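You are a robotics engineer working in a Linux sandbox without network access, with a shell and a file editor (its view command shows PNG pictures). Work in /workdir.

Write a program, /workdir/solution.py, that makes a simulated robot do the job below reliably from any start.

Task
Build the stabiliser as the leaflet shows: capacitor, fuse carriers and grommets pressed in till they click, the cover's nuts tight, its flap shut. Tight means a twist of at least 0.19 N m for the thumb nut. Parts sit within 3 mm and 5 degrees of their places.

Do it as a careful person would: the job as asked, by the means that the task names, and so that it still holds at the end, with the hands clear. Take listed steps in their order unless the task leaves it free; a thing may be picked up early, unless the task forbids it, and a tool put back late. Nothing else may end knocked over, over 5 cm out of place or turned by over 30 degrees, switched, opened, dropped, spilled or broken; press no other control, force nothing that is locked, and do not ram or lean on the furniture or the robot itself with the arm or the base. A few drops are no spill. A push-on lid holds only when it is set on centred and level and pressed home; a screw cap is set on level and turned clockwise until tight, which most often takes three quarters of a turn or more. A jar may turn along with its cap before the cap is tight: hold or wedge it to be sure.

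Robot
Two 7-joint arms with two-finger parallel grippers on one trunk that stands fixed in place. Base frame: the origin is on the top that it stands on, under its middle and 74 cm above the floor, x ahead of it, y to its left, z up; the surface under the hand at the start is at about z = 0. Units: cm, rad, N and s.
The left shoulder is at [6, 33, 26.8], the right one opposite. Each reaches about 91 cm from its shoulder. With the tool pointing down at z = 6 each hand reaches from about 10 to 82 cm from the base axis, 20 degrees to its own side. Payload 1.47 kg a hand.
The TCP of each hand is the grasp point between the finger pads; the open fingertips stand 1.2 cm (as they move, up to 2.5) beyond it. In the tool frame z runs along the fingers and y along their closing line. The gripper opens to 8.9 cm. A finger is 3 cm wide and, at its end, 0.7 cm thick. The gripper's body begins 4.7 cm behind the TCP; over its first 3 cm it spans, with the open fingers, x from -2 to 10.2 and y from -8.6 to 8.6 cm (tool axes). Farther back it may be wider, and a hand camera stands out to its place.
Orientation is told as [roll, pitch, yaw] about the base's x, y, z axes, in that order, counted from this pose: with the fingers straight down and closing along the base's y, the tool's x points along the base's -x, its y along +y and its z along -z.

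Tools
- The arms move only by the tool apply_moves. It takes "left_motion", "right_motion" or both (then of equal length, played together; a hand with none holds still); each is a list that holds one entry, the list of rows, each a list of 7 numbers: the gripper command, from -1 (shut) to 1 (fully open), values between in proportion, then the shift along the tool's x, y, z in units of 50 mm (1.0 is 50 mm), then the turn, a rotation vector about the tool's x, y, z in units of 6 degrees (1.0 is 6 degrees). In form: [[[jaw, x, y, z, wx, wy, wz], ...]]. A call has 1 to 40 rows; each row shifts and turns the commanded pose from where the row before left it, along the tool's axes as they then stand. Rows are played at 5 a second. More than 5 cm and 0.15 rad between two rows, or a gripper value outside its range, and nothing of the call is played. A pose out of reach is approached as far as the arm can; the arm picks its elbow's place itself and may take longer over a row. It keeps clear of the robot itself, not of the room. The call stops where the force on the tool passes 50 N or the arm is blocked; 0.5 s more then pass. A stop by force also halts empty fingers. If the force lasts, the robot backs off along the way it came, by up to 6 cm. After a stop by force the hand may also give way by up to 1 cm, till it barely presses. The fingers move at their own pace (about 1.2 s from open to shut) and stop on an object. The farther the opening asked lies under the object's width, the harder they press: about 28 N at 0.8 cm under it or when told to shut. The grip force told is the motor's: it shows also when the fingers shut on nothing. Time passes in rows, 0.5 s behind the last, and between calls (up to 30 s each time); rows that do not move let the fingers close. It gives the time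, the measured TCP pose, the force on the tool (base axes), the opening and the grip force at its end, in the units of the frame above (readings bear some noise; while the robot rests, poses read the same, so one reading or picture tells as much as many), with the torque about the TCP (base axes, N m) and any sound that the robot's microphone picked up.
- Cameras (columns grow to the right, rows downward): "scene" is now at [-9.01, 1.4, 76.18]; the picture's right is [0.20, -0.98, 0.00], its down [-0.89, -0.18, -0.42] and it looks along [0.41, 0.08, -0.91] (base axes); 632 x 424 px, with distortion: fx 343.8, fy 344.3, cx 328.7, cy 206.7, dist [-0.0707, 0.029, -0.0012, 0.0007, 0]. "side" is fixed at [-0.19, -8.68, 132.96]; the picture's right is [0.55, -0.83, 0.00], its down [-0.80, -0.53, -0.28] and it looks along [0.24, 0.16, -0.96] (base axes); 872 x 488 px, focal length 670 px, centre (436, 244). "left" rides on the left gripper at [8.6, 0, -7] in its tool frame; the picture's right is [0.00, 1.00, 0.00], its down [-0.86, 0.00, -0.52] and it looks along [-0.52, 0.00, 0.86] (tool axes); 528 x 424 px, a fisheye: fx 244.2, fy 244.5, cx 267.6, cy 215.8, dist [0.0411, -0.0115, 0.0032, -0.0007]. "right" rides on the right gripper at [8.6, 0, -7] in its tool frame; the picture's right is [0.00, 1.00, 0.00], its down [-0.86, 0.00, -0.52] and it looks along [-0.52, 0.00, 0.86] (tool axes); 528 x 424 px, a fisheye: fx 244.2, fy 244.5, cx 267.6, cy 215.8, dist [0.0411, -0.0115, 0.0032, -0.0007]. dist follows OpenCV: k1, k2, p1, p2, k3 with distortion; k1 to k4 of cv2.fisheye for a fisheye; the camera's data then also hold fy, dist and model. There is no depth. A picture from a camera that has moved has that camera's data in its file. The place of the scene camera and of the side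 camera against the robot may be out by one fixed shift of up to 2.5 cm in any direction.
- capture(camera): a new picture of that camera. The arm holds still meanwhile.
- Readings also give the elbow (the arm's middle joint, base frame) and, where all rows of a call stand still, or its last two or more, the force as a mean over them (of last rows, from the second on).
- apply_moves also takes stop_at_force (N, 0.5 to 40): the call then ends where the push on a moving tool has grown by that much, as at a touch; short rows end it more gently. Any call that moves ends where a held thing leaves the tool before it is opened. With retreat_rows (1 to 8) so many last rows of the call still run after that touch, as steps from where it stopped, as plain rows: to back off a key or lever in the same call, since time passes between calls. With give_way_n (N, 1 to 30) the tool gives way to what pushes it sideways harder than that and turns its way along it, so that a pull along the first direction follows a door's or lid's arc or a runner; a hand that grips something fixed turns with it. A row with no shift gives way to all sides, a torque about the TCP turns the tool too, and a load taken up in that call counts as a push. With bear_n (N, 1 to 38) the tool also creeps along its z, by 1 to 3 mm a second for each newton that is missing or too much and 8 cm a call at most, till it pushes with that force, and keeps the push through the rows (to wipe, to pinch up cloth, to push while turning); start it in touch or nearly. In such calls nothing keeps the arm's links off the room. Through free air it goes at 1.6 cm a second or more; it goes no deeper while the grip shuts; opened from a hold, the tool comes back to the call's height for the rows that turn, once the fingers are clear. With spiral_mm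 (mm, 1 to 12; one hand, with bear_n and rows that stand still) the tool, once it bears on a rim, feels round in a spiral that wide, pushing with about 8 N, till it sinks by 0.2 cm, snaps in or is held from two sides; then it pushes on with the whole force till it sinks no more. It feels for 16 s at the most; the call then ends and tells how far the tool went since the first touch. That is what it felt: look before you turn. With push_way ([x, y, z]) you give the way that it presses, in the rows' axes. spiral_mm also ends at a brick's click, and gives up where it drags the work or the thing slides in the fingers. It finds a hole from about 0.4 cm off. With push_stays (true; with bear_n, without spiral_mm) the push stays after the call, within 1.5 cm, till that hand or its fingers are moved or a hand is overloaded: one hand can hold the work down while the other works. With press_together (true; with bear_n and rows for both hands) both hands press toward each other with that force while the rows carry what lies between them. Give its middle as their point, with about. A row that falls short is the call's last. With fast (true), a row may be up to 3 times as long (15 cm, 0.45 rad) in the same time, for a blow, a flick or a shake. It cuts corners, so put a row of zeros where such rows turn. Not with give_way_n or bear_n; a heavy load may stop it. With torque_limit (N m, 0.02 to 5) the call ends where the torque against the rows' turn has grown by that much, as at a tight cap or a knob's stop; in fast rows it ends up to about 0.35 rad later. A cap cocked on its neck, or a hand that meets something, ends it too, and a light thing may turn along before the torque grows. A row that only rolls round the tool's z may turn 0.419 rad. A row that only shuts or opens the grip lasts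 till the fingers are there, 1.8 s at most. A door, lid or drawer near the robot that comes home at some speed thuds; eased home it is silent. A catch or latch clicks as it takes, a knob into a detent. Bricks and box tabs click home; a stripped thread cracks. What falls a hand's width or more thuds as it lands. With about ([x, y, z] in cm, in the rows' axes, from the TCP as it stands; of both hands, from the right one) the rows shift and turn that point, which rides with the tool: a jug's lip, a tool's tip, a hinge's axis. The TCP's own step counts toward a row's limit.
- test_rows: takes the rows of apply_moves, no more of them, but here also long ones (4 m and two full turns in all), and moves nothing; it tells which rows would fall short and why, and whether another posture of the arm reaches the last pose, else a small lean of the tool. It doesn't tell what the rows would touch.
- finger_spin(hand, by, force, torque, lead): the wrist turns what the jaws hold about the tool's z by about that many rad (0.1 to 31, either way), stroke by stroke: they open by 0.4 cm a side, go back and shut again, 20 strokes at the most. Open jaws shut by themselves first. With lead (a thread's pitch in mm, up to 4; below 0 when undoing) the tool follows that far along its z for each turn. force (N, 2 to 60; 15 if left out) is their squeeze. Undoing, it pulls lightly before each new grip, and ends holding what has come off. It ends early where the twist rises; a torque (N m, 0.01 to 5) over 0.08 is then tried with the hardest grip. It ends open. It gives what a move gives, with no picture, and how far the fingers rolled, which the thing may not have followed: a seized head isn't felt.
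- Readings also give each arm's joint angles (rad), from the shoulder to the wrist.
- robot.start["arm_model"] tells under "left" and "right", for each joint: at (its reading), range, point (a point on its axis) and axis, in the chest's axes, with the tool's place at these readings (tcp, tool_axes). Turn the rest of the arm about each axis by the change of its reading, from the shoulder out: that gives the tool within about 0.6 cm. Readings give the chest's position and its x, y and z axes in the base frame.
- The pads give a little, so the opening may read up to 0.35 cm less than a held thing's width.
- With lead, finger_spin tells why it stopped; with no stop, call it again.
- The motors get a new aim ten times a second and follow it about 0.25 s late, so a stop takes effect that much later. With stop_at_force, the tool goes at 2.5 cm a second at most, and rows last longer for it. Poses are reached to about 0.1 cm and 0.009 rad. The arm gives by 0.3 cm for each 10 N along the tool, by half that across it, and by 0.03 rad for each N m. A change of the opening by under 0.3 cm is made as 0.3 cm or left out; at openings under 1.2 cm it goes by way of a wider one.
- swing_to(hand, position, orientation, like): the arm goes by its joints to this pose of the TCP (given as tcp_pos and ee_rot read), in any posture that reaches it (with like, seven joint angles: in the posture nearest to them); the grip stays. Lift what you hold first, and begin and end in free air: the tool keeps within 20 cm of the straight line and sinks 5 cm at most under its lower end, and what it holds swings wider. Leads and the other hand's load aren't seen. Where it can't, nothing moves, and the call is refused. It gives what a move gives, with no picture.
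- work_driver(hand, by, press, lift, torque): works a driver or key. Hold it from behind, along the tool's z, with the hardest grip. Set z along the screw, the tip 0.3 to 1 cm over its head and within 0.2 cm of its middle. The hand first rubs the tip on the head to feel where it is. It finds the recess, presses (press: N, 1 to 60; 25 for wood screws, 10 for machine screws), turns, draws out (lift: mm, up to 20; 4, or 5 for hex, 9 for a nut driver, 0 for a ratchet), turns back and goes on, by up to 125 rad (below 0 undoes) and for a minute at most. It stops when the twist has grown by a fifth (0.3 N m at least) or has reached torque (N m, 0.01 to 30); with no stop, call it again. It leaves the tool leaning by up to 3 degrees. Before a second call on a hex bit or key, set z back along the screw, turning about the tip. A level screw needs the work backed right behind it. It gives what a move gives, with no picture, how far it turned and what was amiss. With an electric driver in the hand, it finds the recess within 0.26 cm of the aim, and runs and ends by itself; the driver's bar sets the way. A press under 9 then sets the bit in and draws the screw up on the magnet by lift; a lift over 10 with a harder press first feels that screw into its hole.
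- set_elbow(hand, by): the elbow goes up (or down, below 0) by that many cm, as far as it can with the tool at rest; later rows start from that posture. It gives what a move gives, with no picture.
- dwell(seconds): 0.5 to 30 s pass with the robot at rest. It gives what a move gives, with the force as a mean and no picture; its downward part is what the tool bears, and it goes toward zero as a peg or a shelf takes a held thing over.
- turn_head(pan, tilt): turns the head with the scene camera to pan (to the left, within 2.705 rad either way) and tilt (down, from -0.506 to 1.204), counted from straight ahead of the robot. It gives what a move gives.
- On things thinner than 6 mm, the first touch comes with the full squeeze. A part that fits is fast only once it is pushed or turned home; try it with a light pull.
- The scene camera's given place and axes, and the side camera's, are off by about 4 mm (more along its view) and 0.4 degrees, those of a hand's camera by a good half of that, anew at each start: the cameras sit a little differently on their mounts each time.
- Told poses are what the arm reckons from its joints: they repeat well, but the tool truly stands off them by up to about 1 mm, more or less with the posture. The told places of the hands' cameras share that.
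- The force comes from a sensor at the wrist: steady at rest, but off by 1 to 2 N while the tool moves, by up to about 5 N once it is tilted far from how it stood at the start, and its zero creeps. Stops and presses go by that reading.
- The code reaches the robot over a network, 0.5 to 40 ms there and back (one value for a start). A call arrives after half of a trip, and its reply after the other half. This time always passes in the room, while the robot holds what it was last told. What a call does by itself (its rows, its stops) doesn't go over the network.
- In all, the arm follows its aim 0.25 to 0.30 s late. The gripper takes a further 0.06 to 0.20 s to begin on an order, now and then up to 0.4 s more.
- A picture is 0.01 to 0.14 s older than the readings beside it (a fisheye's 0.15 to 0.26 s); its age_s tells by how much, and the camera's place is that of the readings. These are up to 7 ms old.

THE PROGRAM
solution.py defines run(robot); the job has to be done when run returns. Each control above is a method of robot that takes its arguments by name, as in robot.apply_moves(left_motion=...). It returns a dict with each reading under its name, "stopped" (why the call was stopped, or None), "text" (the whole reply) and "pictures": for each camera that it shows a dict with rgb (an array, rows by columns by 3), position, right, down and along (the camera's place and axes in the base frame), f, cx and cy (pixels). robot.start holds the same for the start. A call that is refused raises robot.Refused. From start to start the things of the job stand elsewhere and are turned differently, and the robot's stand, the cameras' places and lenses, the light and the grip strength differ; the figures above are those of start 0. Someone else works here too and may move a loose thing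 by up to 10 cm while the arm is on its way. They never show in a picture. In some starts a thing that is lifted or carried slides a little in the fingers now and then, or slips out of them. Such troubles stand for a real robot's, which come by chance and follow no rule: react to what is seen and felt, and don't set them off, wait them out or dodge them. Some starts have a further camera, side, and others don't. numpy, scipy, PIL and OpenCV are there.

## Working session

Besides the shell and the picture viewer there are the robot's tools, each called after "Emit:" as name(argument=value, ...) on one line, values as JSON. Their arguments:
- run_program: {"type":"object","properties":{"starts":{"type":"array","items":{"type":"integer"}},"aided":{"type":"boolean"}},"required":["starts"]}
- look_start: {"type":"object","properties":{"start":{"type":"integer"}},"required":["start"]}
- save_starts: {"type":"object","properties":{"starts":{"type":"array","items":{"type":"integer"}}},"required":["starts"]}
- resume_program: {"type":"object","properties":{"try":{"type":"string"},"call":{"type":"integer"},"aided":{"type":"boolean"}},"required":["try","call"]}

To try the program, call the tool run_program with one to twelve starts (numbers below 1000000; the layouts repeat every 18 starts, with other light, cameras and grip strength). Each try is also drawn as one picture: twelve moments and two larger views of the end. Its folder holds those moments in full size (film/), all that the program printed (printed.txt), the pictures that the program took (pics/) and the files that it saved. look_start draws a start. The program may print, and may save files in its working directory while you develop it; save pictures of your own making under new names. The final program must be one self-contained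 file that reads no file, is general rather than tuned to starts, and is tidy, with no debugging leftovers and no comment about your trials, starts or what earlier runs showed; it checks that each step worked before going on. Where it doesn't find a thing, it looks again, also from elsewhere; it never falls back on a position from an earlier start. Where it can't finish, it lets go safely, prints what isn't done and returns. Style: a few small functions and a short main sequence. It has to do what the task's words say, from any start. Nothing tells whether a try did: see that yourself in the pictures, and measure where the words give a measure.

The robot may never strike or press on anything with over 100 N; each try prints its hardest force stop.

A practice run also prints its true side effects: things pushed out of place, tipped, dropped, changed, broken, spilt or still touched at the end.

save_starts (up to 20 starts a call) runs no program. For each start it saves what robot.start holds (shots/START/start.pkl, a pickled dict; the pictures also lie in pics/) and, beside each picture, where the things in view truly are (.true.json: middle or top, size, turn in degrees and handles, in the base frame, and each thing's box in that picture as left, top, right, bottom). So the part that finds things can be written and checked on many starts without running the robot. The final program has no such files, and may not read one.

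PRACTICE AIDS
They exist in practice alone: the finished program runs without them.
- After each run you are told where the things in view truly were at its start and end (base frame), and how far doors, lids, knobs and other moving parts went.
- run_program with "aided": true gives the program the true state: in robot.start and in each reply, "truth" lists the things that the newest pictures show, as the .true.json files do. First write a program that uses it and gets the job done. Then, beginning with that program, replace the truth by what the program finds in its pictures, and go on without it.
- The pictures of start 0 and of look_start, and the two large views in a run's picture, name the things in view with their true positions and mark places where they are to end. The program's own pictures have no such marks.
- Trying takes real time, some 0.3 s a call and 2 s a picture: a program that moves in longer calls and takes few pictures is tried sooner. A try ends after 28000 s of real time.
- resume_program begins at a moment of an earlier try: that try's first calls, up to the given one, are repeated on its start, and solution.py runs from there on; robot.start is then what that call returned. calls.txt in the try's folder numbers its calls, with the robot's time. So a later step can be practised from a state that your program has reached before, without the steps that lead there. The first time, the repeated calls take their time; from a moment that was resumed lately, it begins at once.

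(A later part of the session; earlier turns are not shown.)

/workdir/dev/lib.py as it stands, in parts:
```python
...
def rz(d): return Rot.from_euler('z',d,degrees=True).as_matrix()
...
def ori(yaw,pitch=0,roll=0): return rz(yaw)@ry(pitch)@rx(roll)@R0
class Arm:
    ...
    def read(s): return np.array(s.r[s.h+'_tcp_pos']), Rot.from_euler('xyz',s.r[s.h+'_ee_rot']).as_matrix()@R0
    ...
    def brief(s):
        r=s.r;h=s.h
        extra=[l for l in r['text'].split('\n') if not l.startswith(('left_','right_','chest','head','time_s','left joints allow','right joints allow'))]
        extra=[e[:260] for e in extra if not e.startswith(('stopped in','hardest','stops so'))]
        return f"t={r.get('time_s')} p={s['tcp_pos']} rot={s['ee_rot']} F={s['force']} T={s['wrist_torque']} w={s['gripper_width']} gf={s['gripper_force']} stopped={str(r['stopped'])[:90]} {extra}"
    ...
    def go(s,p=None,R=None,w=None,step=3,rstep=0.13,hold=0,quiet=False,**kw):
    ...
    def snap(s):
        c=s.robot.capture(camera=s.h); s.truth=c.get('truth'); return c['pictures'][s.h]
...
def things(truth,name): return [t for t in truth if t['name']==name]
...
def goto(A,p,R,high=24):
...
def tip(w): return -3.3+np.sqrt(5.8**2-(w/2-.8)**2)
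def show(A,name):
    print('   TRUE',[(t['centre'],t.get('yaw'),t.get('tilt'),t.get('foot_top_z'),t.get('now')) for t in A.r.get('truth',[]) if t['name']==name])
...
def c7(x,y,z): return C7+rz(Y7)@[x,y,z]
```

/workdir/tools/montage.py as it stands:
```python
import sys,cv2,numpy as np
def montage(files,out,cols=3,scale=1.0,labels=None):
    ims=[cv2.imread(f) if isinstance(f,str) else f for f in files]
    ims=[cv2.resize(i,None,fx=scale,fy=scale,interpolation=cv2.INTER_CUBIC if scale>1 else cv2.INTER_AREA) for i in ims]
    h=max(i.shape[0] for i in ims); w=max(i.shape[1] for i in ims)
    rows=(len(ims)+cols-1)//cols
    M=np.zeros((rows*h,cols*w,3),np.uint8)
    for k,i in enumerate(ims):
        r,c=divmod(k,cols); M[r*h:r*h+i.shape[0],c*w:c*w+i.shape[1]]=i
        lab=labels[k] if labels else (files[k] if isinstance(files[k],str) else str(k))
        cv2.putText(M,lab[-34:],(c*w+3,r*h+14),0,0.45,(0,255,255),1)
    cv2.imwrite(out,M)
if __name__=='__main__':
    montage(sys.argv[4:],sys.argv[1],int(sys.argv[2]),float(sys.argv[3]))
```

```bash
cd /workdir; cut -c1-420 runs/007_start7/printed.txt | sed 's/stopped=None \[\]//; s/the force on the tool changed by as much as was asked; the *c*//' | head -38
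```

```text
swing right [25.28 27.39 24.  ] t=4.6 p=[25.26, 27.37, 23.93] rot=[0.003, 0.963, -1.305] F=[0.5, 0.0, 0.0] T=[0.0, 0.06, 0.06] w=8.88 gf=0.0  [1.148, 0.222, 0.019, 1.997, 1.438, 0.532, -1.843]
go right [25.28 27.39  8.72] {} t=8.9 p=[25.32, 27.37, 8.68] rot=[0.002, 0.962, -1.305] F=[0.4, -0.1, 0.2] T=[0.0, 0.04, 0.05] w=6.01 gf=0.0 
go right [25.28 27.39  2.72] {} t=10.3 p=[25.25, 27.38, 2.63] rot=[0.002, 0.962, -1.307] F=[0.6, -0.2, -0.2] T=[0.04, 0.06, 0.06] w=6.01 gf=0.1 
go right [25.28 27.39  2.72] {} t=12.2 p=[25.25, 27.36, 2.65] rot=[0.002, 0.962, -1.307] F=[1.0, 0.0, -0.5] T=[0.06, 0.11, 0.1] w=4.61 gf=27.0 
go right [25.28 27.39 12.72] {} t=13.5 p=[25.27, 27.31, 12.62] rot=[0.002, 0.96, -1.307] F=[0.9, 0.0, -0.2] T=[-0.03, 0.06, 0.09] w=4.61 gf=27.6 
   TRUE [([24.6, 29.6, 11.0], 110.0, 90, [10.0, 12.0], None), ([27.9, 14.5, 1.0], -129.0, 90, [0.0, 2.0], None)]
swing right [32.03  4.16 24.  ] t=17.6 p=[32.05, 4.18, 24.01] rot=[0.002, -0.609, -1.789] F=[0.1, 0.2, 0.2] T=[-0.04, 0.0, 0.02] w=0.0 gf=17.4  [1.058, 0.443, 0.002, 1.426, -0.175, 1.857, -0.293]
   TRUE [([21.9, 28.3, 1.0], -134.0, 90, [0.0, 2.0], None), ([27.9, 14.5, 1.0], -129.0, 90, [0.0, 2.0], None)]
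go right [32.03  4.16  8.09] {} t=20.8 p=[31.99, 4.17, 8.06] rot=[0.005, -0.611, -1.791] F=[0.4, 0.6, 0.2] T=[-0.08, 0.05, -0.01] w=0.0 gf=17.8 
   TRUE [([21.9, 28.3, 1.0], -134.0, 90, [0.0, 2.0], None), ([27.9, 14.5, 1.0], -129.0, 90, [0.0, 2.0], None)]
go right [32.03  4.16  5.29] {'stop_at_force': 3} t=24.8 p=[32.05, 4.26, 5.99] rot=[0.003, -0.609, -1.789] F=[-0.5, 1.8, 0.7] T=[-0.02, -0.06, 0.05] w=0.0 gf=22.4 stopped=stopped in row 17 (right hand): []
   TRUE [([21.9, 28.3, 1.0], -134.0, 90, [0.0, 2.0], None), ([27.9, 14.5, 1.0], -129.0, 90, [0.0, 2.0], None)]
[32.03053868  4.16393833  6.28624333]
go right [32.03  4.16  5.29] {'stop_at_force': 10} t=26.5 p=[32.05, 4.23, 6.01] rot=[0.007, -0.607, -1.791] F=[-0.2, 0.9, 0.5] T=[-0.03, -0.03, 0.03] w=0.0 gf=17.2 stopped=stopped in row 5 (right hand): []
   TRUE [([21.9, 28.3, 1.0], -134.0, 90, [0.0, 2.0], None), ([27.9, 14.5, 1.0], -129.0, 90, [0.0, 2.0], None)]
go right [32.03  4.16  5.29] {'stop_at_force': 22} t=28.0 p=[32.11, 4.34, 5.91] rot=[0.0, -0.604, -1.787] F=[-0.5, 2.1, 12.4] T=[-0.09, 0.04, 0.0] w=0.0 gf=22.4 
   TRUE [([21.9, 28.3, 1.0], -134.0, 90, [0.0, 2.0], None), ([27.9, 14.5, 1.0], -129.0, 90, [0.0, 2.0], None)]
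go right [32.03  4.16  5.29] {} t=30.6 p=[32.1, 4.37, 5.9] rot=[0.004, -0.606, -1.789] F=[0.3, 0.6, -0.1] T=[-0.08, 0.04, 0.0] w=5.52 gf=0.0 
go right [32.03  4.16 17.29] {} t=32.1 p=[32.04, 4.02, 17.22] rot=[-0.003, -0.613, -1.786] F=[-0.3, 0.2, -0.2] T=[-0.05, -0.01, 0.03] w=5.52 gf=0.1 
   TRUE [([21.9, 28.3, 1.0], -134.0, 90, [0.0, 2.0], None), ([27.9, 14.5, 1.0], -129.0, 90, [0.0, 2.0], None)]
swing right [ 46.51 -33.57  24.  ] t=35.7 p=[46.47, -33.58, 23.96] rot=[0.002, 0.003, -1.529] F=[0.1, 0.3, -0.4] T=[-0.05, 0.02, 0.01] w=5.52 gf=0.1  [0.007, -0.223, -0.023, 2.244, 0.0, 1.119, -1.627]
go right [ 46.51 -33.57  12.09] {} t=39.6 p=[46.49, -33.57, 12.06] rot=[0.002, 0.003, -1.529] F=[0.2, 0.4, -0.2] T=[-0.06, 0.03, 0.0] w=3.04 gf=0.2 
go right [ 46.51 -33.57   5.09] {} t=41.2 p=[46.51, -33.58, 5.08] rot=[0.002, 0.003, -1.529] F=[0.0, 0.1, 0.1] T=[-0.01, -0.01, 0.0] w=3.04 gf=0.1 
go right [ 46.51 -33.57   5.09] {} t=42.5 p=[46.51, -33.59, 5.08] rot=[0.002, 0.003, -1.529] F=[0.1, 0.1, 0.1] T=[-0.02, 0.02, 0.0] w=0.0 gf=20.3 
go right [ 46.51 -33.57  17.09] {} t=43.9 p=[46.5, -33.57, 17.13] rot=[0.005, 0.004, -1.529] F=[0.2, 0.3, -0.3] T=[-0.02, 0.04, 0.0] w=0.0 gf=20.7 
   TRUE [([50.0, -41.0, 2.1], 100.0, 0, [0.0, 4.2], None)]
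swing right [31.04 -0.35 24.  ] t=47.6 p=[31.11, -0.44, 23.97] rot=[0.002, 0.002, -0.218] F=[0.0, 0.3, -0.3] T=[-0.05, 0.0, 0.0] w=0.0 gf=20.5  [0.883, -0.202, 0.026, 2.222, 0.009, 1.121, -2.018]
   TRUE [([50.0, -41.0, 2.1], 100.0, 0, [0.0, 4.2], None)]
[31.04381226 -0.35024051 11.09460956]
go right [31.04 -0.35 10.09] {'stop_at_force': 4} t=56.6 p=[31.03, -0.36, 10.05] rot=[0.002, 0.002, -0.218] F=[0.0, 0.4, 0.0] T=[-0.05, 0.0, 0.01] w=0.0 gf=20.3 
   TRUE [([50.0, -41.0, 2.1], 100.0, 0, [0.0, 4.2], None)]
go right [31.04 -0.35 10.09] {} t=58.5 p=[31.03, -0.37, 10.05] rot=[0.002, 0.002, -0.218] F=[0.0, 0.4, 0.1] T=[-0.06, 0.0, 0.01] w=3.0 gf=0.1 
go right [31.04 -0.35 20.09] {} t=59.9 p=[31.04, -0.33, 20.1] rot=[0.003, 0.002, -0.218] F=[0.2, 0.2, -0.4] T=[-0.03, 0.03, -0.01] w=3.0 gf=0.0 
   TRUE [([50.0, -41.0, 2.1], 100.0, 0, [0.0, 4.2], None)]
swing right [44.34 -9.82 24.  ] t=62.8 p=[44.27, -9.72, 24.07] rot=[0.0, 0.002, -0.784] F=[0.2, 0.3, -0.3] T=[-0.05, 0.02, 0.0] w=3.0 gf=0.1  [0.654, -0.079, -0.105, 2.093, -0.007, 1.129, -1.805]
go right [44.34 -9.82  7.  ] {} t=67.7 p=[44.39, -9.86, 7.01] rot=[0.0, 0.002, -0.786] F=[0.0, 0.2, 0.2] T=[-0.03, 0.0, 0.0] w=4.0 gf=0.0 
go right [44.34 -9.82  2.79] {} t=69.0 p=[44.33, -9.83, 2.77] rot=[-0.002, 0.002, -0.786] F=[0.0, 0.4, -0.3] T=[-0.06, 0.0, 0.01] w=4.0 gf=0.0 
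go right [44.34 -9.82  2.79] {} t=70.4 p=[44.33, -9.83, 2.78] rot=[-0.002, 0.002, -0.786] F=[-0.2, 0.2, -0.1] T=[-0.05, 0.01, 0.01] w=2.48 gf=27.5 
```

```bash
cd /workdir; python3 tools/montage.py v/m.png 4 0.9 $(ls runs/007_start7/pics/*right.png | sed -n '2,4p;11p') ; ls runs/007_start7/pics/*right.png | xargs -n1 basename | tr '\n' ' '
```

```text
000_right.png 006_right.png 010_right.png 012_right.png 017_right.png 019_right.png 027_right.png 033_right.png 037_right.png 039_right.png 044_right.png 049_right.png 058_right.png 060_right.png 065_right.png 069_right.png 072_right.png 075_right.png 
```

View /workdir/v/m.png

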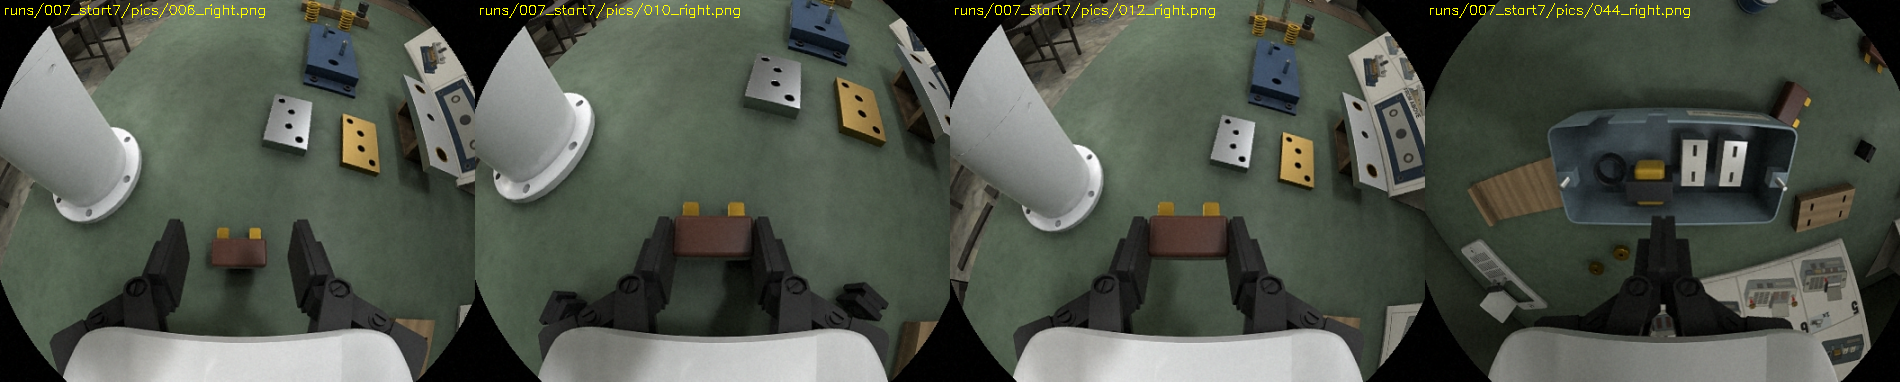

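```bash
cd /workdir; cat > solution.py <<'E'
import sys; sys.path.insert(0,'/workdir/dev')
from lib import *
def run(robot):
    L,R=Arm(robot,'left'),Arm(robot,'right')
    L.go([35,50,32],quiet=True)
    a=np.radians(35)
    G=np.array([[np.cos(a),0,-np.sin(a)],[0,-1,0],[-np.sin(a),0,-np.cos(a)]]).T
    g=np.array([.4,0,1.0])-tip(4.6)*G[:,2]
    for k in range(3):
        robot.capture(camera='scene');R.snap()
        t=max(things(robot.capture(camera='scene')['truth'],'fuse carrier'),key=lambda t:t['centre'][1]);print(t)
        zc=rz(t['yaw'])[:,0];Rc=np.array([[0,0,1],np.cross(zc,[0,0,1]),zc]).T;pc=np.array(t['centre'])-.65*zc
        p=pc+Rc@g;Q=Rc@G
        if not goto(R,p+[0,0,6],Q): return
        R.go(w=6,hold=4,quiet=True); R.snap()
        R.go(p,hold=2,quiet=True); R.go(w=0); R.go(p+[0,0,10],quiet=True)
        Rc=rz(Y7+180);p=c7(-2.1,0,3.4)+Rc@g;Q=Rc@G
        goto(R,p+[0,0,7],Q); R.snap();show(R,'fuse carrier')
        if R['gripper_width']>4: break
    R.go(p+[0,0,1.8],hold=2);R.snap();show(R,'fuse carrier')
    R.go(p-[0,0,1],step=.15,stop_at_force=3);show(R,'fuse carrier');print(p)
    R.go(p-[0,0,1],step=.15,stop_at_force=10);show(R,'fuse carrier')
    R.go(p-[0,0,1.5],step=.15,stop_at_force=22);show(R,'fuse carrier')
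    R.go(w=5.5,hold=3,quiet=True);R.go(R.p+[0,0,12],quiet=True);R.snap();show(R,'fuse carrier')
    G=ori(90);g=np.array([.8,0,2.6+tip(1.1)])
    for k in range(3):
        t=things(robot.capture(camera='scene')['truth'],'painted cover')[0];print(t)
        Cc=np.array([*t['centre'][:2],0]);Rc=rz(t['yaw']+90)
        goto(R,Cc+Rc@g+[0,0,7],Rc@G);R.go(w=3,hold=5,quiet=True);R.snap()
        if things(R.truth,'painted cover')[0]['centre']==t['centre']: break
    R.go(Cc+Rc@g,hold=2,quiet=True);R.go(w=0);R.snap();R.go(R.p+[0,0,12]);R.snap();show(R,'painted cover')
    p=c7(0,0,6)+rz(Y7)@g
    goto(R,p+[0,0,5],rz(Y7)@G);R.snap();show(R,'painted cover');print(p)
    R.go(p-[0,0,1],step=.2,stop_at_force=6);show(R,'painted cover')
    R.go(w=3,hold=3,quiet=True);R.go(R.p+[0,0,10],quiet=True);R.snap();show(R,'painted cover')
E
```

```text
(no output)
```

Emit:
run_program(starts=[7], aided=true)

```text
start 7: the program ran to its end; ended at 59 s after 42 calls; force stops 0; side effects: none; picture: runs/008_start7/film.png
truly, at the start (base frame, cm): stabiliser case middle [31.2, 0.5, 4.1], turned -102.0 degrees; painted cover middle [47.3, -33.5, 2.1], turned 92.0 degrees; capacitor middle [16.4, 11.5, 2.3], turned -85.0 degrees; fuse carrier middle [24.7, 29.6, 1.0], turned -75.0 degrees; fuse carrier middle [27.9, 14.5, 1.0], turned -129.0 degrees; cable grommet middle [34.8, 27.1, 1.2], turned -28.0 degrees; cable grommet middle [17.0, 21.6, 1.2], turned -102.0 degrees; thumb nut middle [44.3, -9.8, 0.7], turned 75.0 degrees; thumb nut middle [47.2, -15.2, 0.7], turned 37.0 degrees; stripper plate middle [35.6, 45.0, 0.5], turned -90.0 degrees; punch holder middle [45.1, 50.0, 2.8], turned -90.0 degrees; die plate middle [26.6, 45.0, 0.7], turned -90.0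 degrees; leaflet middle [63.2, 7.5, 13.3], turned -86.0 degrees; fuse flap middle [51.5, -38.4, 4.4], turned to 114.1 degrees (shut 0.0, open 110.0)
truly, at the end (base frame, cm): stabiliser case middle [31.2, 0.5, 4.1], turned -102.0 degrees; painted cover middle [31.3, 0.4, 8.0], turned 167.0 degrees; capacitor middle [16.4, 11.5, 2.3], turned -85.0 degrees; fuse carrier middle [31.7, 2.5, 4.1], turned 78.0 degrees; fuse carrier middle [27.9, 14.5, 1.0], turned -129.0 degrees; cable grommet middle [34.8, 27.1, 1.2], turned -28.0 degrees; cable grommet middle [17.0, 21.6, 1.2], turned -102.0 degrees; thumb nut middle [44.3, -9.8, 0.7], turned 75.0 degrees; thumb nut middle [47.2, -15.2, 0.7], turned 37.0 degrees; fuse flap middle [37.1, 3.2, 10.3], turned to 114.5 degrees (shut 0.0, open 110.0); punch holder middle [45.1, 50.0, 2.8], turned -90.0 degrees; stripper plate middle [35.6, 45.0, 0.5], turned -90.0 degrees; die plate middle [26.6, 45.0, 0.7], turned -90.0 degrees; leaflet middle [63.2, 7.5, 13.3], turned -86.0 degrees; leaflet middle [62.4, 65.0, 13.3], turned -90.0 degrees; die spring middle [35.6, 81.8, 2.3], turned -90.0 degrees
truly, parts that move: fuse flap turns from 0 (shut) to 110 (open) degrees: 114.1 at the start, 114.1 to 114.5 on the way, 114.5 at the end
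the force on the tool changed by as much as was asked; the  []
   TRUE [([31.7, 2.5, 4.9], 78.0, 0, [3.2, 6.7], None), ([27.9, 14.5, 1.0], -129.0, 90, [0.0, 2.0], None)]
[32.03053868  4.16393833  6.28624333]
go right [32.03  4.16  5.29] {'stop_at_force': 10} t=25.6 p=[32.07, 4.11, 6.85] rot=[-0.002, -0.615, -1.788] F=[0.3, 0.6, -1.0] T=[-0.09, -0.02, 0.06] w=4.61 gf=27.9 stopped=stopped in row 7 (right hand): the force on the tool changed by as much as was asked; the  []
   TRUE [([31.7, 2.5, 4.5], 78.0, 0, [2.8, 6.3], None), ([27.9, 14.5, 1.0], -129.0, 90, [0.0, 2.0], None)]
go right [32.03  4.16  4.79] {'stop_at_force': 22} t=28.2 p=[32.08, 4.16, 6.37] rot=[0.002, -0.623, -1.791] F=[-0.7, -1.2, 1.3] T=[-0.05, -0.02, 0.06] w=4.61 gf=27.5 stopped=stopped in row 11 (right hand): the force on the tool changed by as much as was asked; the ['heard: snap']
   TRUE [([31.7, 2.5, 4.1], 77.0, 1, [2.3, 5.8], None), ([27.9, 14.5, 1.0], -129.0, 90, [0.0, 2.0], None)]
   TRUE [([31.7, 2.5, 4.1], 78.0, 0, [2.3, 5.8], None), ([27.9, 14.5, 1.0], -129.0, 90, [0.0, 2.0], None)]
{'name': 'painted cover', 'centre': [47.3, -33.5, 2.1], 'size': [10.5, 22.0, 4.2], 'yaw': 92.0, 'tilt': 0, 'foot_top_z': [0.0, 4.2]}
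swing right [ 46.5  -33.53  24.  ] t=34.7 p=[46.44, -33.56, 23.98] rot=[0.002, 0.002, -1.534] F=[0.3, 0.6, 0.2] T=[-0.08, 0.05, 0.0] w=5.47 gf=0.0 stopped=None [] [-0.002, -0.225, -0.012, 2.244, -0.002, 1.121, -1.62]
go right [ 46.5  -33.53   5.09] {} t=41.7 p=[46.47, -33.52, 5.08] rot=[0.002, 0.0, -1.534] F=[-0.8, 0.4, 0.7] T=[0.12, -0.01, 0.03] w=1.08 gf=28.1 stopped=None []
go right [ 46.5  -33.53  17.09] {} t=43.2 p=[46.46, -33.52, 17.04] rot=[0.0, 0.002, -1.534] F=[0.1, 0.1, -2.8] T=[0.0, 0.04, 0.01] w=1.08 gf=27.8 stopped=None []
   TRUE [([47.2, -33.5, 14.1], 92.0, 0, [12.0, 16.2], None)]
swing right [31.04 -0.35 24.  ] t=47.0 p=[31.09, -0.4, 24.04] rot=[0.0, 0.004, -0.22] F=[0.3, 0.0, -2.3] T=[-0.02, 0.07, 0.0] w=1.08 gf=27.9 stopped=None [] [0.881, -0.199, 0.03, 2.217, 0.01, 1.126, -2.016]
   TRUE [([31.2, 0.4, 13.1], 167.0, 0, [10.9, 15.2], None)]
[31.04381226 -0.35024051 11.09460956]
go right [31.04 -0.35 10.09] {'stop_at_force': 6} t=55.5 p=[31.07, -0.35, 11.02] rot=[0.0, 0.004, -0.22] F=[-0.4, 0.4, -2.0] T=[-0.05, -0.05, 0.01] w=1.08 gf=27.6 stopped=stopped in row 28 (right hand): the force on the tool changed by as much as was asked; the []
   TRUE [([31.2, 0.4, 8.0], 167.0, 0, [5.9, 10.2], None)]
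   TRUE [([31.3, 0.4, 8.0], 167.0, 0, [5.9, 10.1], None)]
```

```bash
cd /workdir; cut -c1-330 runs/008_start7/printed.txt | sed 's/stopped=None \[\]//; s/the force on the tool changed by as much as was asked; the *c*//' | grep -v ^swing | head -24
```

```text
{'name': 'fuse carrier', 'centre': [24.7, 29.6, 1.0], 'size': [2.0, 4.6, 3.5], 'yaw': -75.0, 'tilt': 90, 'foot_top_z': [0.0, 2.0]}
go right [25.28 27.44  2.72] {} t=12.2 p=[25.24, 27.45, 2.69] rot=[0.0, 0.958, -1.309] F=[0.7, -0.3, 0.1] T=[0.03, 0.06, 0.05] w=4.61 gf=26.6 
   TRUE [([31.7, 2.6, 11.0], 78.0, 0, [9.2, 12.8], None), ([27.9, 14.5, 1.0], -129.0, 90, [0.0, 2.0], None)]
go right [32.03  4.16  8.09] {} t=21.4 p=[32.08, 4.15, 8.08] rot=[0.0, -0.613, -1.79] F=[-0.2, 0.4, -0.3] T=[-0.04, -0.02, 0.02] w=4.61 gf=27.8 
   TRUE [([31.7, 2.6, 5.8], 77.0, 0, [4.0, 7.5], None), ([27.9, 14.5, 1.0], -129.0, 90, [0.0, 2.0], None)]
go right [32.03  4.16  5.29] {'stop_at_force': 3} t=23.6 p=[32.08, 4.12, 7.21] rot=[0.002, -0.613, -1.789] F=[0.0, -0.2, 0.5] T=[-0.08, 0.01, 0.03] w=4.61 gf=27.7 stopped=stopped in row 8 (right hand): []
   TRUE [([31.7, 2.5, 4.9], 78.0, 0, [3.2, 6.7], None), ([27.9, 14.5, 1.0], -129.0, 90, [0.0, 2.0], None)]
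[32.03053868  4.16393833  6.28624333]
go right [32.03  4.16  5.29] {'stop_at_force': 10} t=25.6 p=[32.07, 4.11, 6.85] rot=[-0.002, -0.615, -1.788] F=[0.3, 0.6, -1.0] T=[-0.09, -0.02, 0.06] w=4.61 gf=27.9 stopped=stopped in row 7 (right hand): []
   TRUE [([31.7, 2.5, 4.5], 78.0, 0, [2.8, 6.3], None), ([27.9, 14.5, 1.0], -129.0, 90, [0.0, 2.0], None)]
go right [32.03  4.16  4.79] {'stop_at_force': 22} t=28.2 p=[32.08, 4.16, 6.37] rot=[0.002, -0.623, -1.791] F=[-0.7, -1.2, 1.3] T=[-0.05, -0.02, 0.06] w=4.61 gf=27.5 stopped=stopped in row 11 (right hand): ['heard: snap']
   TRUE [([31.7, 2.5, 4.1], 77.0, 1, [2.3, 5.8], None), ([27.9, 14.5, 1.0], -129.0, 90, [0.0, 2.0], None)]
   TRUE [([31.7, 2.5, 4.1], 78.0, 0, [2.3, 5.8], None), ([27.9, 14.5, 1.0], -129.0, 90, [0.0, 2.0], None)]
{'name': 'painted cover', 'centre': [47.3, -33.5, 2.1], 'size': [10.5, 22.0, 4.2], 'yaw': 92.0, 'tilt': 0, 'foot_top_z': [0.0, 4.2]}
go right [ 46.5  -33.53   5.09] {} t=41.7 p=[46.47, -33.52, 5.08] rot=[0.002, 0.0, -1.534] F=[-0.8, 0.4, 0.7] T=[0.12, -0.01, 0.03] w=1.08 gf=28.1 
go right [ 46.5  -33.53  17.09] {} t=43.2 p=[46.46, -33.52, 17.04] rot=[0.0, 0.002, -1.534] F=[0.1, 0.1, -2.8] T=[0.0, 0.04, 0.01] w=1.08 gf=27.8 
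   TRUE [([47.2, -33.5, 14.1], 92.0, 0, [12.0, 16.2], None)]
   TRUE [([31.2, 0.4, 13.1], 167.0, 0, [10.9, 15.2], None)]
[31.04381226 -0.35024051 11.09460956]
go right [31.04 -0.35 10.09] {'stop_at_force': 6} t=55.5 p=[31.07, -0.35, 11.02] rot=[0.0, 0.004, -0.22] F=[-0.4, 0.4, -2.0] T=[-0.05, -0.05, 0.01] w=1.08 gf=27.6 stopped=stopped in row 28 (right hand): []
   TRUE [([31.2, 0.4, 8.0], 167.0, 0, [5.9, 10.2], None)]
   TRUE [([31.3, 0.4, 8.0], 167.0, 0, [5.9, 10.1], None)]
```

```bash
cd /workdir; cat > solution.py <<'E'
import sys; sys.path.insert(0,'/workdir/dev')
from lib import *
def run(robot):
    L,R=Arm(robot,'left'),Arm(robot,'right')
    R.go(w=4,hold=4,quiet=True)
    for n,x in (([44.34,-9.82],-9.55),([47.17,-15.23],9.55)):
        goto(R,[*n,7],ori(-45));R.go(w=4,hold=4,quiet=True);R.snap()
        R.go([*n,.3+tip(2.4)],hold=2,quiet=True);R.go(w=0);R.snap();R.go(R.p+[0,0,12],quiet=True);R.snap()
        goto(R,c7(x+(.15 if x>0 else 0),0,13),ori(Y7+(180 if x>0 else 0)));R.snap();show(R,'thumb nut')
        R.go(R.p-[0,0,5],step=.15,stop_at_force=3);show(R,'thumb nut')
        for i in range(2):
            R.r=robot.finger_spin(hand='right',by=31,force=15,torque=.25 if x<0 else .4,lead=1);print(R.brief());R.snap();show(R,'thumb nut');show(R,'stabiliser case')
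            if R.r['stopped'] or R.r['fingers rolled']<30: break
        R.p,R.R=R.read(); R.jaw=0;R.go(R.p+[0,0,10],quiet=True);R.snap()
    R.go(w=0,hold=5,quiet=True)
    goto(R,c7(-6.3,10,14),ori(Y7+90));R.snap()
    for y in (5,3,1,-1):
        R.go(c7(-6.3,y,14),step=.5,stop_at_force=8);R.snap();show(R,'fuse flap')
    goto(R,c7(-4,-2,15),ori(Y7+90));R.snap();show(R,'fuse flap')
    R.go(c7(-4,-2,9),step=.3,stop_at_force=8);R.snap();show(R,'fuse flap')
    R.go(R.p+[0,0,8]);R.snap();show(R,'fuse flap')
E
```

```text
(no output)
```

Emit:
resume_program(try="008_start7", call=42, aided=true)

```text
start 7: the program ran to its end; ended at 203 s after 58 calls; force stops 0; side effects: none; picture: runs/009_start7/film.png
truly, at the start (base frame, cm): stabiliser case middle [31.2, 0.5, 4.1], turned -102.0 degrees; painted cover middle [47.3, -33.5, 2.1], turned 92.0 degrees; capacitor middle [16.4, 11.5, 2.3], turned -85.0 degrees; fuse carrier middle [24.7, 29.6, 1.0], turned -75.0 degrees; fuse carrier middle [27.9, 14.5, 1.0], turned -129.0 degrees; cable grommet middle [34.8, 27.1, 1.2], turned -28.0 degrees; cable grommet middle [17.0, 21.6, 1.2], turned -102.0 degrees; thumb nut middle [44.3, -9.8, 0.7], turned 75.0 degrees; thumb nut middle [47.2, -15.2, 0.7], turned 37.0 degrees; stripper plate middle [35.6, 45.0, 0.5], turned -90.0 degrees; punch holder middle [45.1, 50.0, 2.8], turned -90.0 degrees; die plate middle [26.6, 45.0, 0.7], turned -90.0 degrees; leaflet middle [63.2, 7.5, 13.3], turned -86.0 degrees; fuse flap middle [51.5, -38.4, 4.4], turned to 114.1 degrees (shut 0.0, open 110.0)
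truly, at the end (base frame, cm): stabiliser case middle [31.2, 0.4, 4.1], turned -102.0 degrees; painted cover middle [31.3, 0.4, 8.0], turned 168.0 degrees; capacitor middle [16.4, 11.5, 2.3], turned -85.0 degrees; fuse carrier middle [31.7, 2.5, 4.1], turned 78.0 degrees; fuse carrier middle [27.9, 14.5, 1.0], turned -129.0 degrees; cable grommet middle [34.8, 27.1, 1.2], turned -28.0 degrees; cable grommet middle [17.0, 21.6, 1.2], turned -102.0 degrees; thumb nut middle [33.3, 9.8, 7.9], turned -12.0 degrees; thumb nut middle [45.5, -12.4, 0.7], turned 33.0 degrees; fuse flap middle [32.7, 4.2, 9.5], turned to 42.4 degrees (shut 0.0, open 110.0); punch holder middle [45.1, 50.0, 2.8], turned -90.0 degrees; stripper plate middle [35.6, 45.0, 0.5], turned -90.0 degrees; die plate middle [26.6, 45.0, 0.7], turned -90.0 degrees; leaflet middle [63.2, 7.5, 13.3], turned -86.0 degrees; leaflet middle [62.4, 65.0, 13.3], turned -90.0 degrees; die spring middle [35.6, 81.8, 2.3], turned -90.0 degrees
truly, parts that move: fuse flap turns from 0 (shut) to 110 (open) degrees: 114.1 at the start, 41 to 115 on the way, 42.4 at the end
4], None)]
go right [29.14 -9.04  8.  ] {'stop_at_force': 3} t=177.5 p=[29.16, -9.02, 10.66] rot=[-0.002, -0.002, 1.359] F=[-0.2, 0.6, 0.0] T=[-0.11, -0.01, 0.01] w=0.0 gf=22.4 stopped=stopped in row 18 (right hand): the force on the tool changed by as much as was asked; the []
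   TRUE [([33.3, 9.8, 7.9], -12.0, 0, [7.2, 8.6], None), ([45.5, -12.4, 0.7], 33.0, 180, [0.0, 1.4], None)]
t=179.5 p=[29.16, -9.01, 10.66] rot=[-0.002, -0.002, 1.359] F=[-0.2, 0.4, -0.1] T=[-0.08, -0.02, 0.01] w=0.0 gf=22.5 stopped=the jaws are shut, and hold nothing ['fingers rolled: 0.0', 'strokes: 0', 'stopped: the jaws are shut, and hold nothing']
   TRUE [([33.3, 9.8, 7.9], -12.0, 0, [7.2, 8.6], None), ([45.5, -12.4, 0.7], 33.0, 180, [0.0, 1.4], None)]
   TRUE [([31.2, 0.4, 4.1], -102.0, 0, [0.0, 8.2], None)]
swing right [42.33  4.45 24.  ] t=190.4 p=[42.33, 4.43, 23.97] rot=[0.0, 0.002, -0.218] F=[0.2, 0.4, 0.0] T=[-0.06, 0.03, 0.0] w=0.0 gf=22.5 stopped=None [] [0.766, 0.166, 0.037, 1.805, -0.005, 1.173, -2.119]
go right [37.44  5.52 14.  ] {'stop_at_force': 8} t=194.7 p=[37.42, 5.5, 13.97] rot=[0.0, 0.0, -0.218] F=[0.0, 0.6, -0.1] T=[-0.09, 0.01, 0.01] w=0.0 gf=23.3 stopped=None []
   TRUE [([35.5, 3.5, 10.7], None, None, None, 90.8)]
go right [35.49  5.95 14.  ] {'stop_at_force': 8} t=196.1 p=[35.45, 6.02, 13.99] rot=[0.0, 0.0, -0.218] F=[-0.2, 0.5, -0.2] T=[-0.06, -0.03, 0.01] w=0.0 gf=22.1 stopped=None []
   TRUE [([34.0, 3.9, 10.4], None, None, None, 67.5)]
go right [33.54  6.37 14.  ] {'stop_at_force': 8} t=197.4 p=[33.55, 6.37, 14.0] rot=[0.0, 0.0, -0.22] F=[-0.2, 0.4, -0.2] T=[-0.07, -0.03, 0.0] w=0.0 gf=22.5 stopped=None []
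   TRUE [([33.0, 4.1, 9.8], None, None, None, 50.3)]
go right [31.58  6.8  14.  ] {'stop_at_force': 8} t=198.8 p=[31.59, 6.84, 14.04] rot=[0.0, 0.0, -0.218] F=[0.2, 0.5, -0.2] T=[-0.07, 0.03, 0.01] w=0.0 gf=22.5 stopped=None []
   TRUE [([32.8, 4.2, 9.6], None, None, None, 44.7)]
   TRUE [([32.8, 4.2, 9.6], None, None, None, 44.7)]
go right [30.11  4.77  9.  ] {'stop_at_force': 8} t=202.1 p=[29.97, 4.9, 13.61] rot=[0.002, 0.002, -0.218] F=[-1.4, 1.3, 0.4] T=[0.01, 0.0, 0.0] w=0.0 gf=22.1 stopped=stopped in row 8 (right hand): the force on the tool changed by as much as was asked; the  []
   TRUE [([32.6, 4.2, 9.4], None, None, None, 41.0)]
go right [29.97  4.9  21.61] {} t=203.2 p=[30.07, 4.73, 21.57] rot=[0.002, 0.0, -0.22] F=[0.1, 0.4, -0.3] T=[-0.06, 0.01, 0.0] w=0.0 gf=22.1 stopped=None []
   TRUE [([32.7, 4.2, 9.5], None, None, None, 42.4)]
```

```bash
cd /workdir; cut -c1-520 runs/009*/printed.txt | sed 's/stopped=None \[\]//; s/the force on the tool changed by as much as was asked; the *c*//' | grep -v ^swing | head -18
```

```text
go right [44.34 -9.82  2.79] {} t=70.7 p=[44.31, -9.81, 2.88] rot=[0.0, 0.003, -0.784] F=[-0.2, 0.3, -0.3] T=[-0.04, -0.02, 0.01] w=2.48 gf=27.4 
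   TRUE [([33.2, 9.7, 10.8], 18.0, 0, [10.1, 11.6], None), ([47.2, -15.2, 0.7], 37.0, 0, [0.0, 1.4], None)]
go right [33.25  9.76  8.  ] {'stop_at_force': 3} t=82.1 p=[33.26, 9.85, 10.39] rot=[0.0, 0.002, -1.782] F=[0.7, 1.6, -1.2] T=[-0.03, 0.06, 0.01] w=2.48 gf=28.3 stopped=stopped in row 19 (right hand): []
   TRUE [([33.2, 9.8, 8.2], 18.0, 0, [7.5, 8.9], None), ([47.2, -15.2, 0.7], 37.0, 0, [0.0, 1.4], None)]
t=147.6 p=[33.28, 9.8, 10.11] rot=[0.016, 0.0, 0.817] F=[0.2, 0.7, -0.3] T=[-0.1, 0.02, 0.01] w=3.79 gf=0.0 stopped=None ['fingers rolled: 19.373', 'strokes: 7']
   TRUE [([33.3, 9.8, 7.9], -12.0, 0, [7.2, 8.6], None), ([47.2, -15.2, 0.7], 37.0, 0, [0.0, 1.4], None)]
   TRUE [([31.2, 0.4, 4.1], -102.0, 0, [0.0, 8.2], None)]
go right [ 47.17 -15.23   2.79] {} t=162.9 p=[47.16, -15.28, 2.8] rot=[0.0, 0.003, -0.783] F=[-0.1, 0.2, -0.1] T=[-0.07, -0.02, 0.0] w=2.48 gf=27.8 
   TRUE [([33.3, 9.8, 7.9], -12.0, 0, [7.2, 8.6], None), ([45.5, -12.4, 0.7], 33.0, 180, [0.0, 1.4], None)]
go right [29.14 -9.04  8.  ] {'stop_at_force': 3} t=177.5 p=[29.16, -9.02, 10.66] rot=[-0.002, -0.002, 1.359] F=[-0.2, 0.6, 0.0] T=[-0.11, -0.01, 0.01] w=0.0 gf=22.4 stopped=stopped in row 18 (right hand): []
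   TRUE [([33.3, 9.8, 7.9], -12.0, 0, [7.2, 8.6], None), ([45.5, -12.4, 0.7], 33.0, 180, [0.0, 1.4], None)]
t=179.5 p=[29.16, -9.01, 10.66] rot=[-0.002, -0.002, 1.359] F=[-0.2, 0.4, -0.1] T=[-0.08, -0.02, 0.01] w=0.0 gf=22.5 stopped=the jaws are shut, and hold nothing ['fingers rolled: 0.0', 'strokes: 0', 'stopped: the jaws are shut, and hold nothing']
   TRUE [([33.3, 9.8, 7.9], -12.0, 0, [7.2, 8.6], None), ([45.5, -12.4, 0.7], 33.0, 180, [0.0, 1.4], None)]
   TRUE [([31.2, 0.4, 4.1], -102.0, 0, [0.0, 8.2], None)]
go right [37.44  5.52 14.  ] {'stop_at_force': 8} t=194.7 p=[37.42, 5.5, 13.97] rot=[0.0, 0.0, -0.218] F=[0.0, 0.6, -0.1] T=[-0.09, 0.01, 0.01] w=0.0 gf=23.3 
   TRUE [([35.5, 3.5, 10.7], None, None, None, 90.8)]
go right [35.49  5.95 14.  ] {'stop_at_force': 8} t=196.1 p=[35.45, 6.02, 13.99] rot=[0.0, 0.0, -0.218] F=[-0.2, 0.5, -0.2] T=[-0.06, -0.03, 0.01] w=0.0 gf=22.1 
   TRUE [([34.0, 3.9, 10.4], None, None, None, 67.5)]
```

```bash
cd /workdir; tail -2 runs/009*/calls.txt; cat > solution.py <<'E'
import sys; sys.path.insert(0,'/workdir/dev')
from lib import *
def run(robot):
    L,R=Arm(robot,'left'),Arm(robot,'right')
    R.go(w=4,hold=4,quiet=True)
    for n,x in (([45.5,-12.4],9.55),):
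        goto(R,[*(n+rz(-45)[:2,0]*4),5],ori(-45));R.snap();R.go([*n,5],quiet=True)
        R.go([*n,.3+tip(2.4)],hold=2,quiet=True);R.go(w=0);R.snap();R.go(R.p+[0,0,12],quiet=True);R.snap()
        goto(R,c7(x,0,13),ori(Y7+180),high=15);R.snap();show(R,'thumb nut')
        R.go(R.p-[0,0,5],step=.15,stop_at_force=3);show(R,'thumb nut')
        R.r=robot.finger_spin(hand='right',by=31,force=15,torque=.3,lead=1);print([l for l in R.r['text'].split('\n') if not l.startswith('left')]);R.snap();show(R,'thumb nut');show(R,'stabiliser case')
        R.p,R.R=R.read(); R.go(w=0);
        for i in range(3):
            R.go(R=R.R@rz(5),hold=3,rstep=.03);show(R,'thumb nut');show(R,'stabiliser case')
        R.go(w=4,hold=3);R.go(R.p+[0,0,10],quiet=True);R.snap()
    R.go(w=0,hold=5,quiet=True)
    def at(t): return c7(-6.3,3.27-4.8*np.cos(np.radians(t))+1.5,6.9+4.8*np.sin(np.radians(t))+2.45)
    goto(R,at(70)+[0,0,2],ori(Y7+90),high=18);R.snap()
    for t in (50,35,20,10,0,-10):
        R.go(at(t),step=.3,stop_at_force=10);R.snap();show(R,'fuse flap')
    R.go(R.p+[0,0,8]);R.snap();show(R,'fuse flap')
E
```

```text
99 203.2 s apply_moves
100 203.2 s capture
```

Emit:
resume_program(try="009_start7", call=100, aided=true)

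```text
start 7: the program ran to its end; ended at 318 s after 43 calls; force stops 0; side effects: none; picture: runs/010_start7/film.png
truly, at the start (base frame, cm): stabiliser case middle [31.2, 0.5, 4.1], turned -102.0 degrees; painted cover middle [47.3, -33.5, 2.1], turned 92.0 degrees; capacitor middle [16.4, 11.5, 2.3], turned -85.0 degrees; fuse carrier middle [24.7, 29.6, 1.0], turned -75.0 degrees; fuse carrier middle [27.9, 14.5, 1.0], turned -129.0 degrees; cable grommet middle [34.8, 27.1, 1.2], turned -28.0 degrees; cable grommet middle [17.0, 21.6, 1.2], turned -102.0 degrees; thumb nut middle [44.3, -9.8, 0.7], turned 75.0 degrees; thumb nut middle [47.2, -15.2, 0.7], turned 37.0 degrees; stripper plate middle [35.6, 45.0, 0.5], turned -90.0 degrees; punch holder middle [45.1, 50.0, 2.8], turned -90.0 degrees; die plate middle [26.6, 45.0, 0.7], turned -90.0 degrees; leaflet middle [63.2, 7.5, 13.3], turned -86.0 degrees; fuse flap middle [51.5, -38.4, 4.4], turned to 114.1 degrees (shut 0.0, open 110.0)
truly, at the end (base frame, cm): stabiliser case middle [31.2, 0.4, 4.1], turned -103.0 degrees; painted cover middle [31.3, 0.4, 8.0], turned 167.0 degrees; capacitor middle [16.4, 11.5, 2.3], turned -85.0 degrees; fuse carrier middle [31.7, 2.5, 4.1], turned 77.0 degrees; fuse carrier middle [27.9, 14.5, 1.0], turned -129.0 degrees; cable grommet middle [34.8, 27.1, 1.2], turned -28.0 degrees; cable grommet middle [17.0, 21.6, 1.2], turned -102.0 degrees; thumb nut middle [33.3, 9.8, 7.9], turned -12.0 degrees; thumb nut middle [29.1, -8.9, 8.0], turned -36.0 degrees; fuse flap middle [31.7, 4.4, 6.9], turned to -0.0 degrees (shut 0.0, open 110.0); punch holder middle [45.1, 50.0, 2.8], turned -90.0 degrees; leaflet middle [63.2, 7.5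, 13.3], turned -86.0 degrees; stripper plate middle [35.6, 45.0, 0.5], turned -90.0 degrees; die plate middle [26.6, 45.0, 0.7], turned -90.0 degrees; leaflet middle [62.4, 65.0, 13.3], turned -90.0 degrees; die spring middle [35.6, 81.8, 2.3], turned -90.0 degrees
truly, parts that move: fuse flap turns from 0 (shut) to 110 (open) degrees: 114.1 at the start, -0 to 115 on the way, -0 at the end
, ([29.1, -8.9, 8.0], -36.0, 0, [7.3, 8.7], None)]
   TRUE [([31.2, 0.4, 4.1], -103.0, 0, [0.0, 8.2], None)]
go right [29.21 -8.87 11.11] {} t=294.2 p=[29.12, -8.9, 11.13] rot=[0.0, -0.002, 1.092] F=[0.2, 0.2, 0.0] T=[-0.04, 0.05, 0.01] w=0.0 gf=22.9 stopped=None []
   TRUE [([33.3, 9.8, 7.9], -12.0, 0, [7.2, 8.6], None), ([29.1, -8.9, 8.0], -36.0, 0, [7.3, 8.7], None)]
   TRUE [([31.2, 0.4, 4.1], -103.0, 0, [0.0, 8.2], None)]
go right [29.21 -8.87 11.11] {} t=296.1 p=[29.13, -8.9, 11.13] rot=[0.0, -0.002, 1.092] F=[-0.1, 0.1, -0.1] T=[-0.01, -0.01, 0.0] w=4.0 gf=0.1 stopped=None []
swing right [35.62  5.92 18.  ] t=306.2 p=[35.62, 5.91, 17.98] rot=[0.0, 0.002, -0.216] F=[-0.3, 0.6, -0.2] T=[-0.09, -0.06, 0.0] w=0.0 gf=22.8 stopped=None [] [0.857, 0.115, 0.066, 2.047, -0.009, 0.981, -2.0]
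go right [34.21  6.23 13.03] {'stop_at_force': 10} t=310.1 p=[34.25, 6.22, 13.0] rot=[0.0, 0.002, -0.216] F=[0.1, 0.5, 0.1] T=[-0.08, 0.03, 0.01] w=0.0 gf=22.9 stopped=None []
   TRUE [([32.7, 4.2, 9.5], None, None, None, 42.9)]
go right [33.38  6.41 12.1 ] {'stop_at_force': 10} t=311.7 p=[33.38, 6.45, 12.08] rot=[0.0, 0.002, -0.216] F=[-0.2, 0.2, 0.2] T=[-0.03, -0.04, 0.01] w=0.0 gf=22.5 stopped=None []
   TRUE [([32.4, 4.2, 9.1], None, None, None, 34.9)]
go right [32.81  6.53 10.99] {'stop_at_force': 10} t=313.2 p=[32.82, 6.52, 11.01] rot=[0.0, 0.002, -0.216] F=[-0.1, 0.5, 0.0] T=[-0.08, -0.02, 0.01] w=0.0 gf=22.4 stopped=None []
   TRUE [([31.9, 4.3, 8.2], None, None, None, 20.8)]
go right [32.6   6.58 10.18] {'stop_at_force': 10} t=314.4 p=[32.59, 6.55, 10.14] rot=[-0.002, 0.002, -0.216] F=[0.2, 0.5, -0.2] T=[-0.07, 0.02, 0.01] w=0.0 gf=22.8 stopped=None []
   TRUE [([31.7, 4.4, 7.6], None, None, None, 10.8)]
go right [32.53  6.59  9.35] {'stop_at_force': 10} t=315.6 p=[32.53, 6.56, 9.34] rot=[-0.002, 0.002, -0.216] F=[0.0, 0.4, 0.4] T=[-0.06, 0.0, -0.01] w=0.0 gf=22.7 stopped=None ['heard: click']
   TRUE [([31.6, 4.4, 6.9], None, None, None, -0.0)]
go right [32.6   6.58  8.52] {'stop_at_force': 10} t=316.9 p=[32.58, 6.62, 9.19] rot=[0.0, 0.002, -0.218] F=[-0.1, 0.4, 0.5] T=[-0.04, -0.03, 0.0] w=0.0 gf=22.1 stopped=stopped in row 3 (right hand): the force on the tool changed by as much as was asked; the  []
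   TRUE [([31.7, 4.4, 6.9], None, None, None, -0.0)]
go right [32.58  6.62 17.19] {} t=318.1 p=[32.53, 6.59, 17.18] rot=[0.002, 0.0, -0.218] F=[0.1, 0.4, -0.4] T=[-0.06, 0.03, 0.0] w=0.0 gf=23.2 stopped=None []
   TRUE [([31.7, 4.4, 6.9], None, None, None, -0.0)]
```

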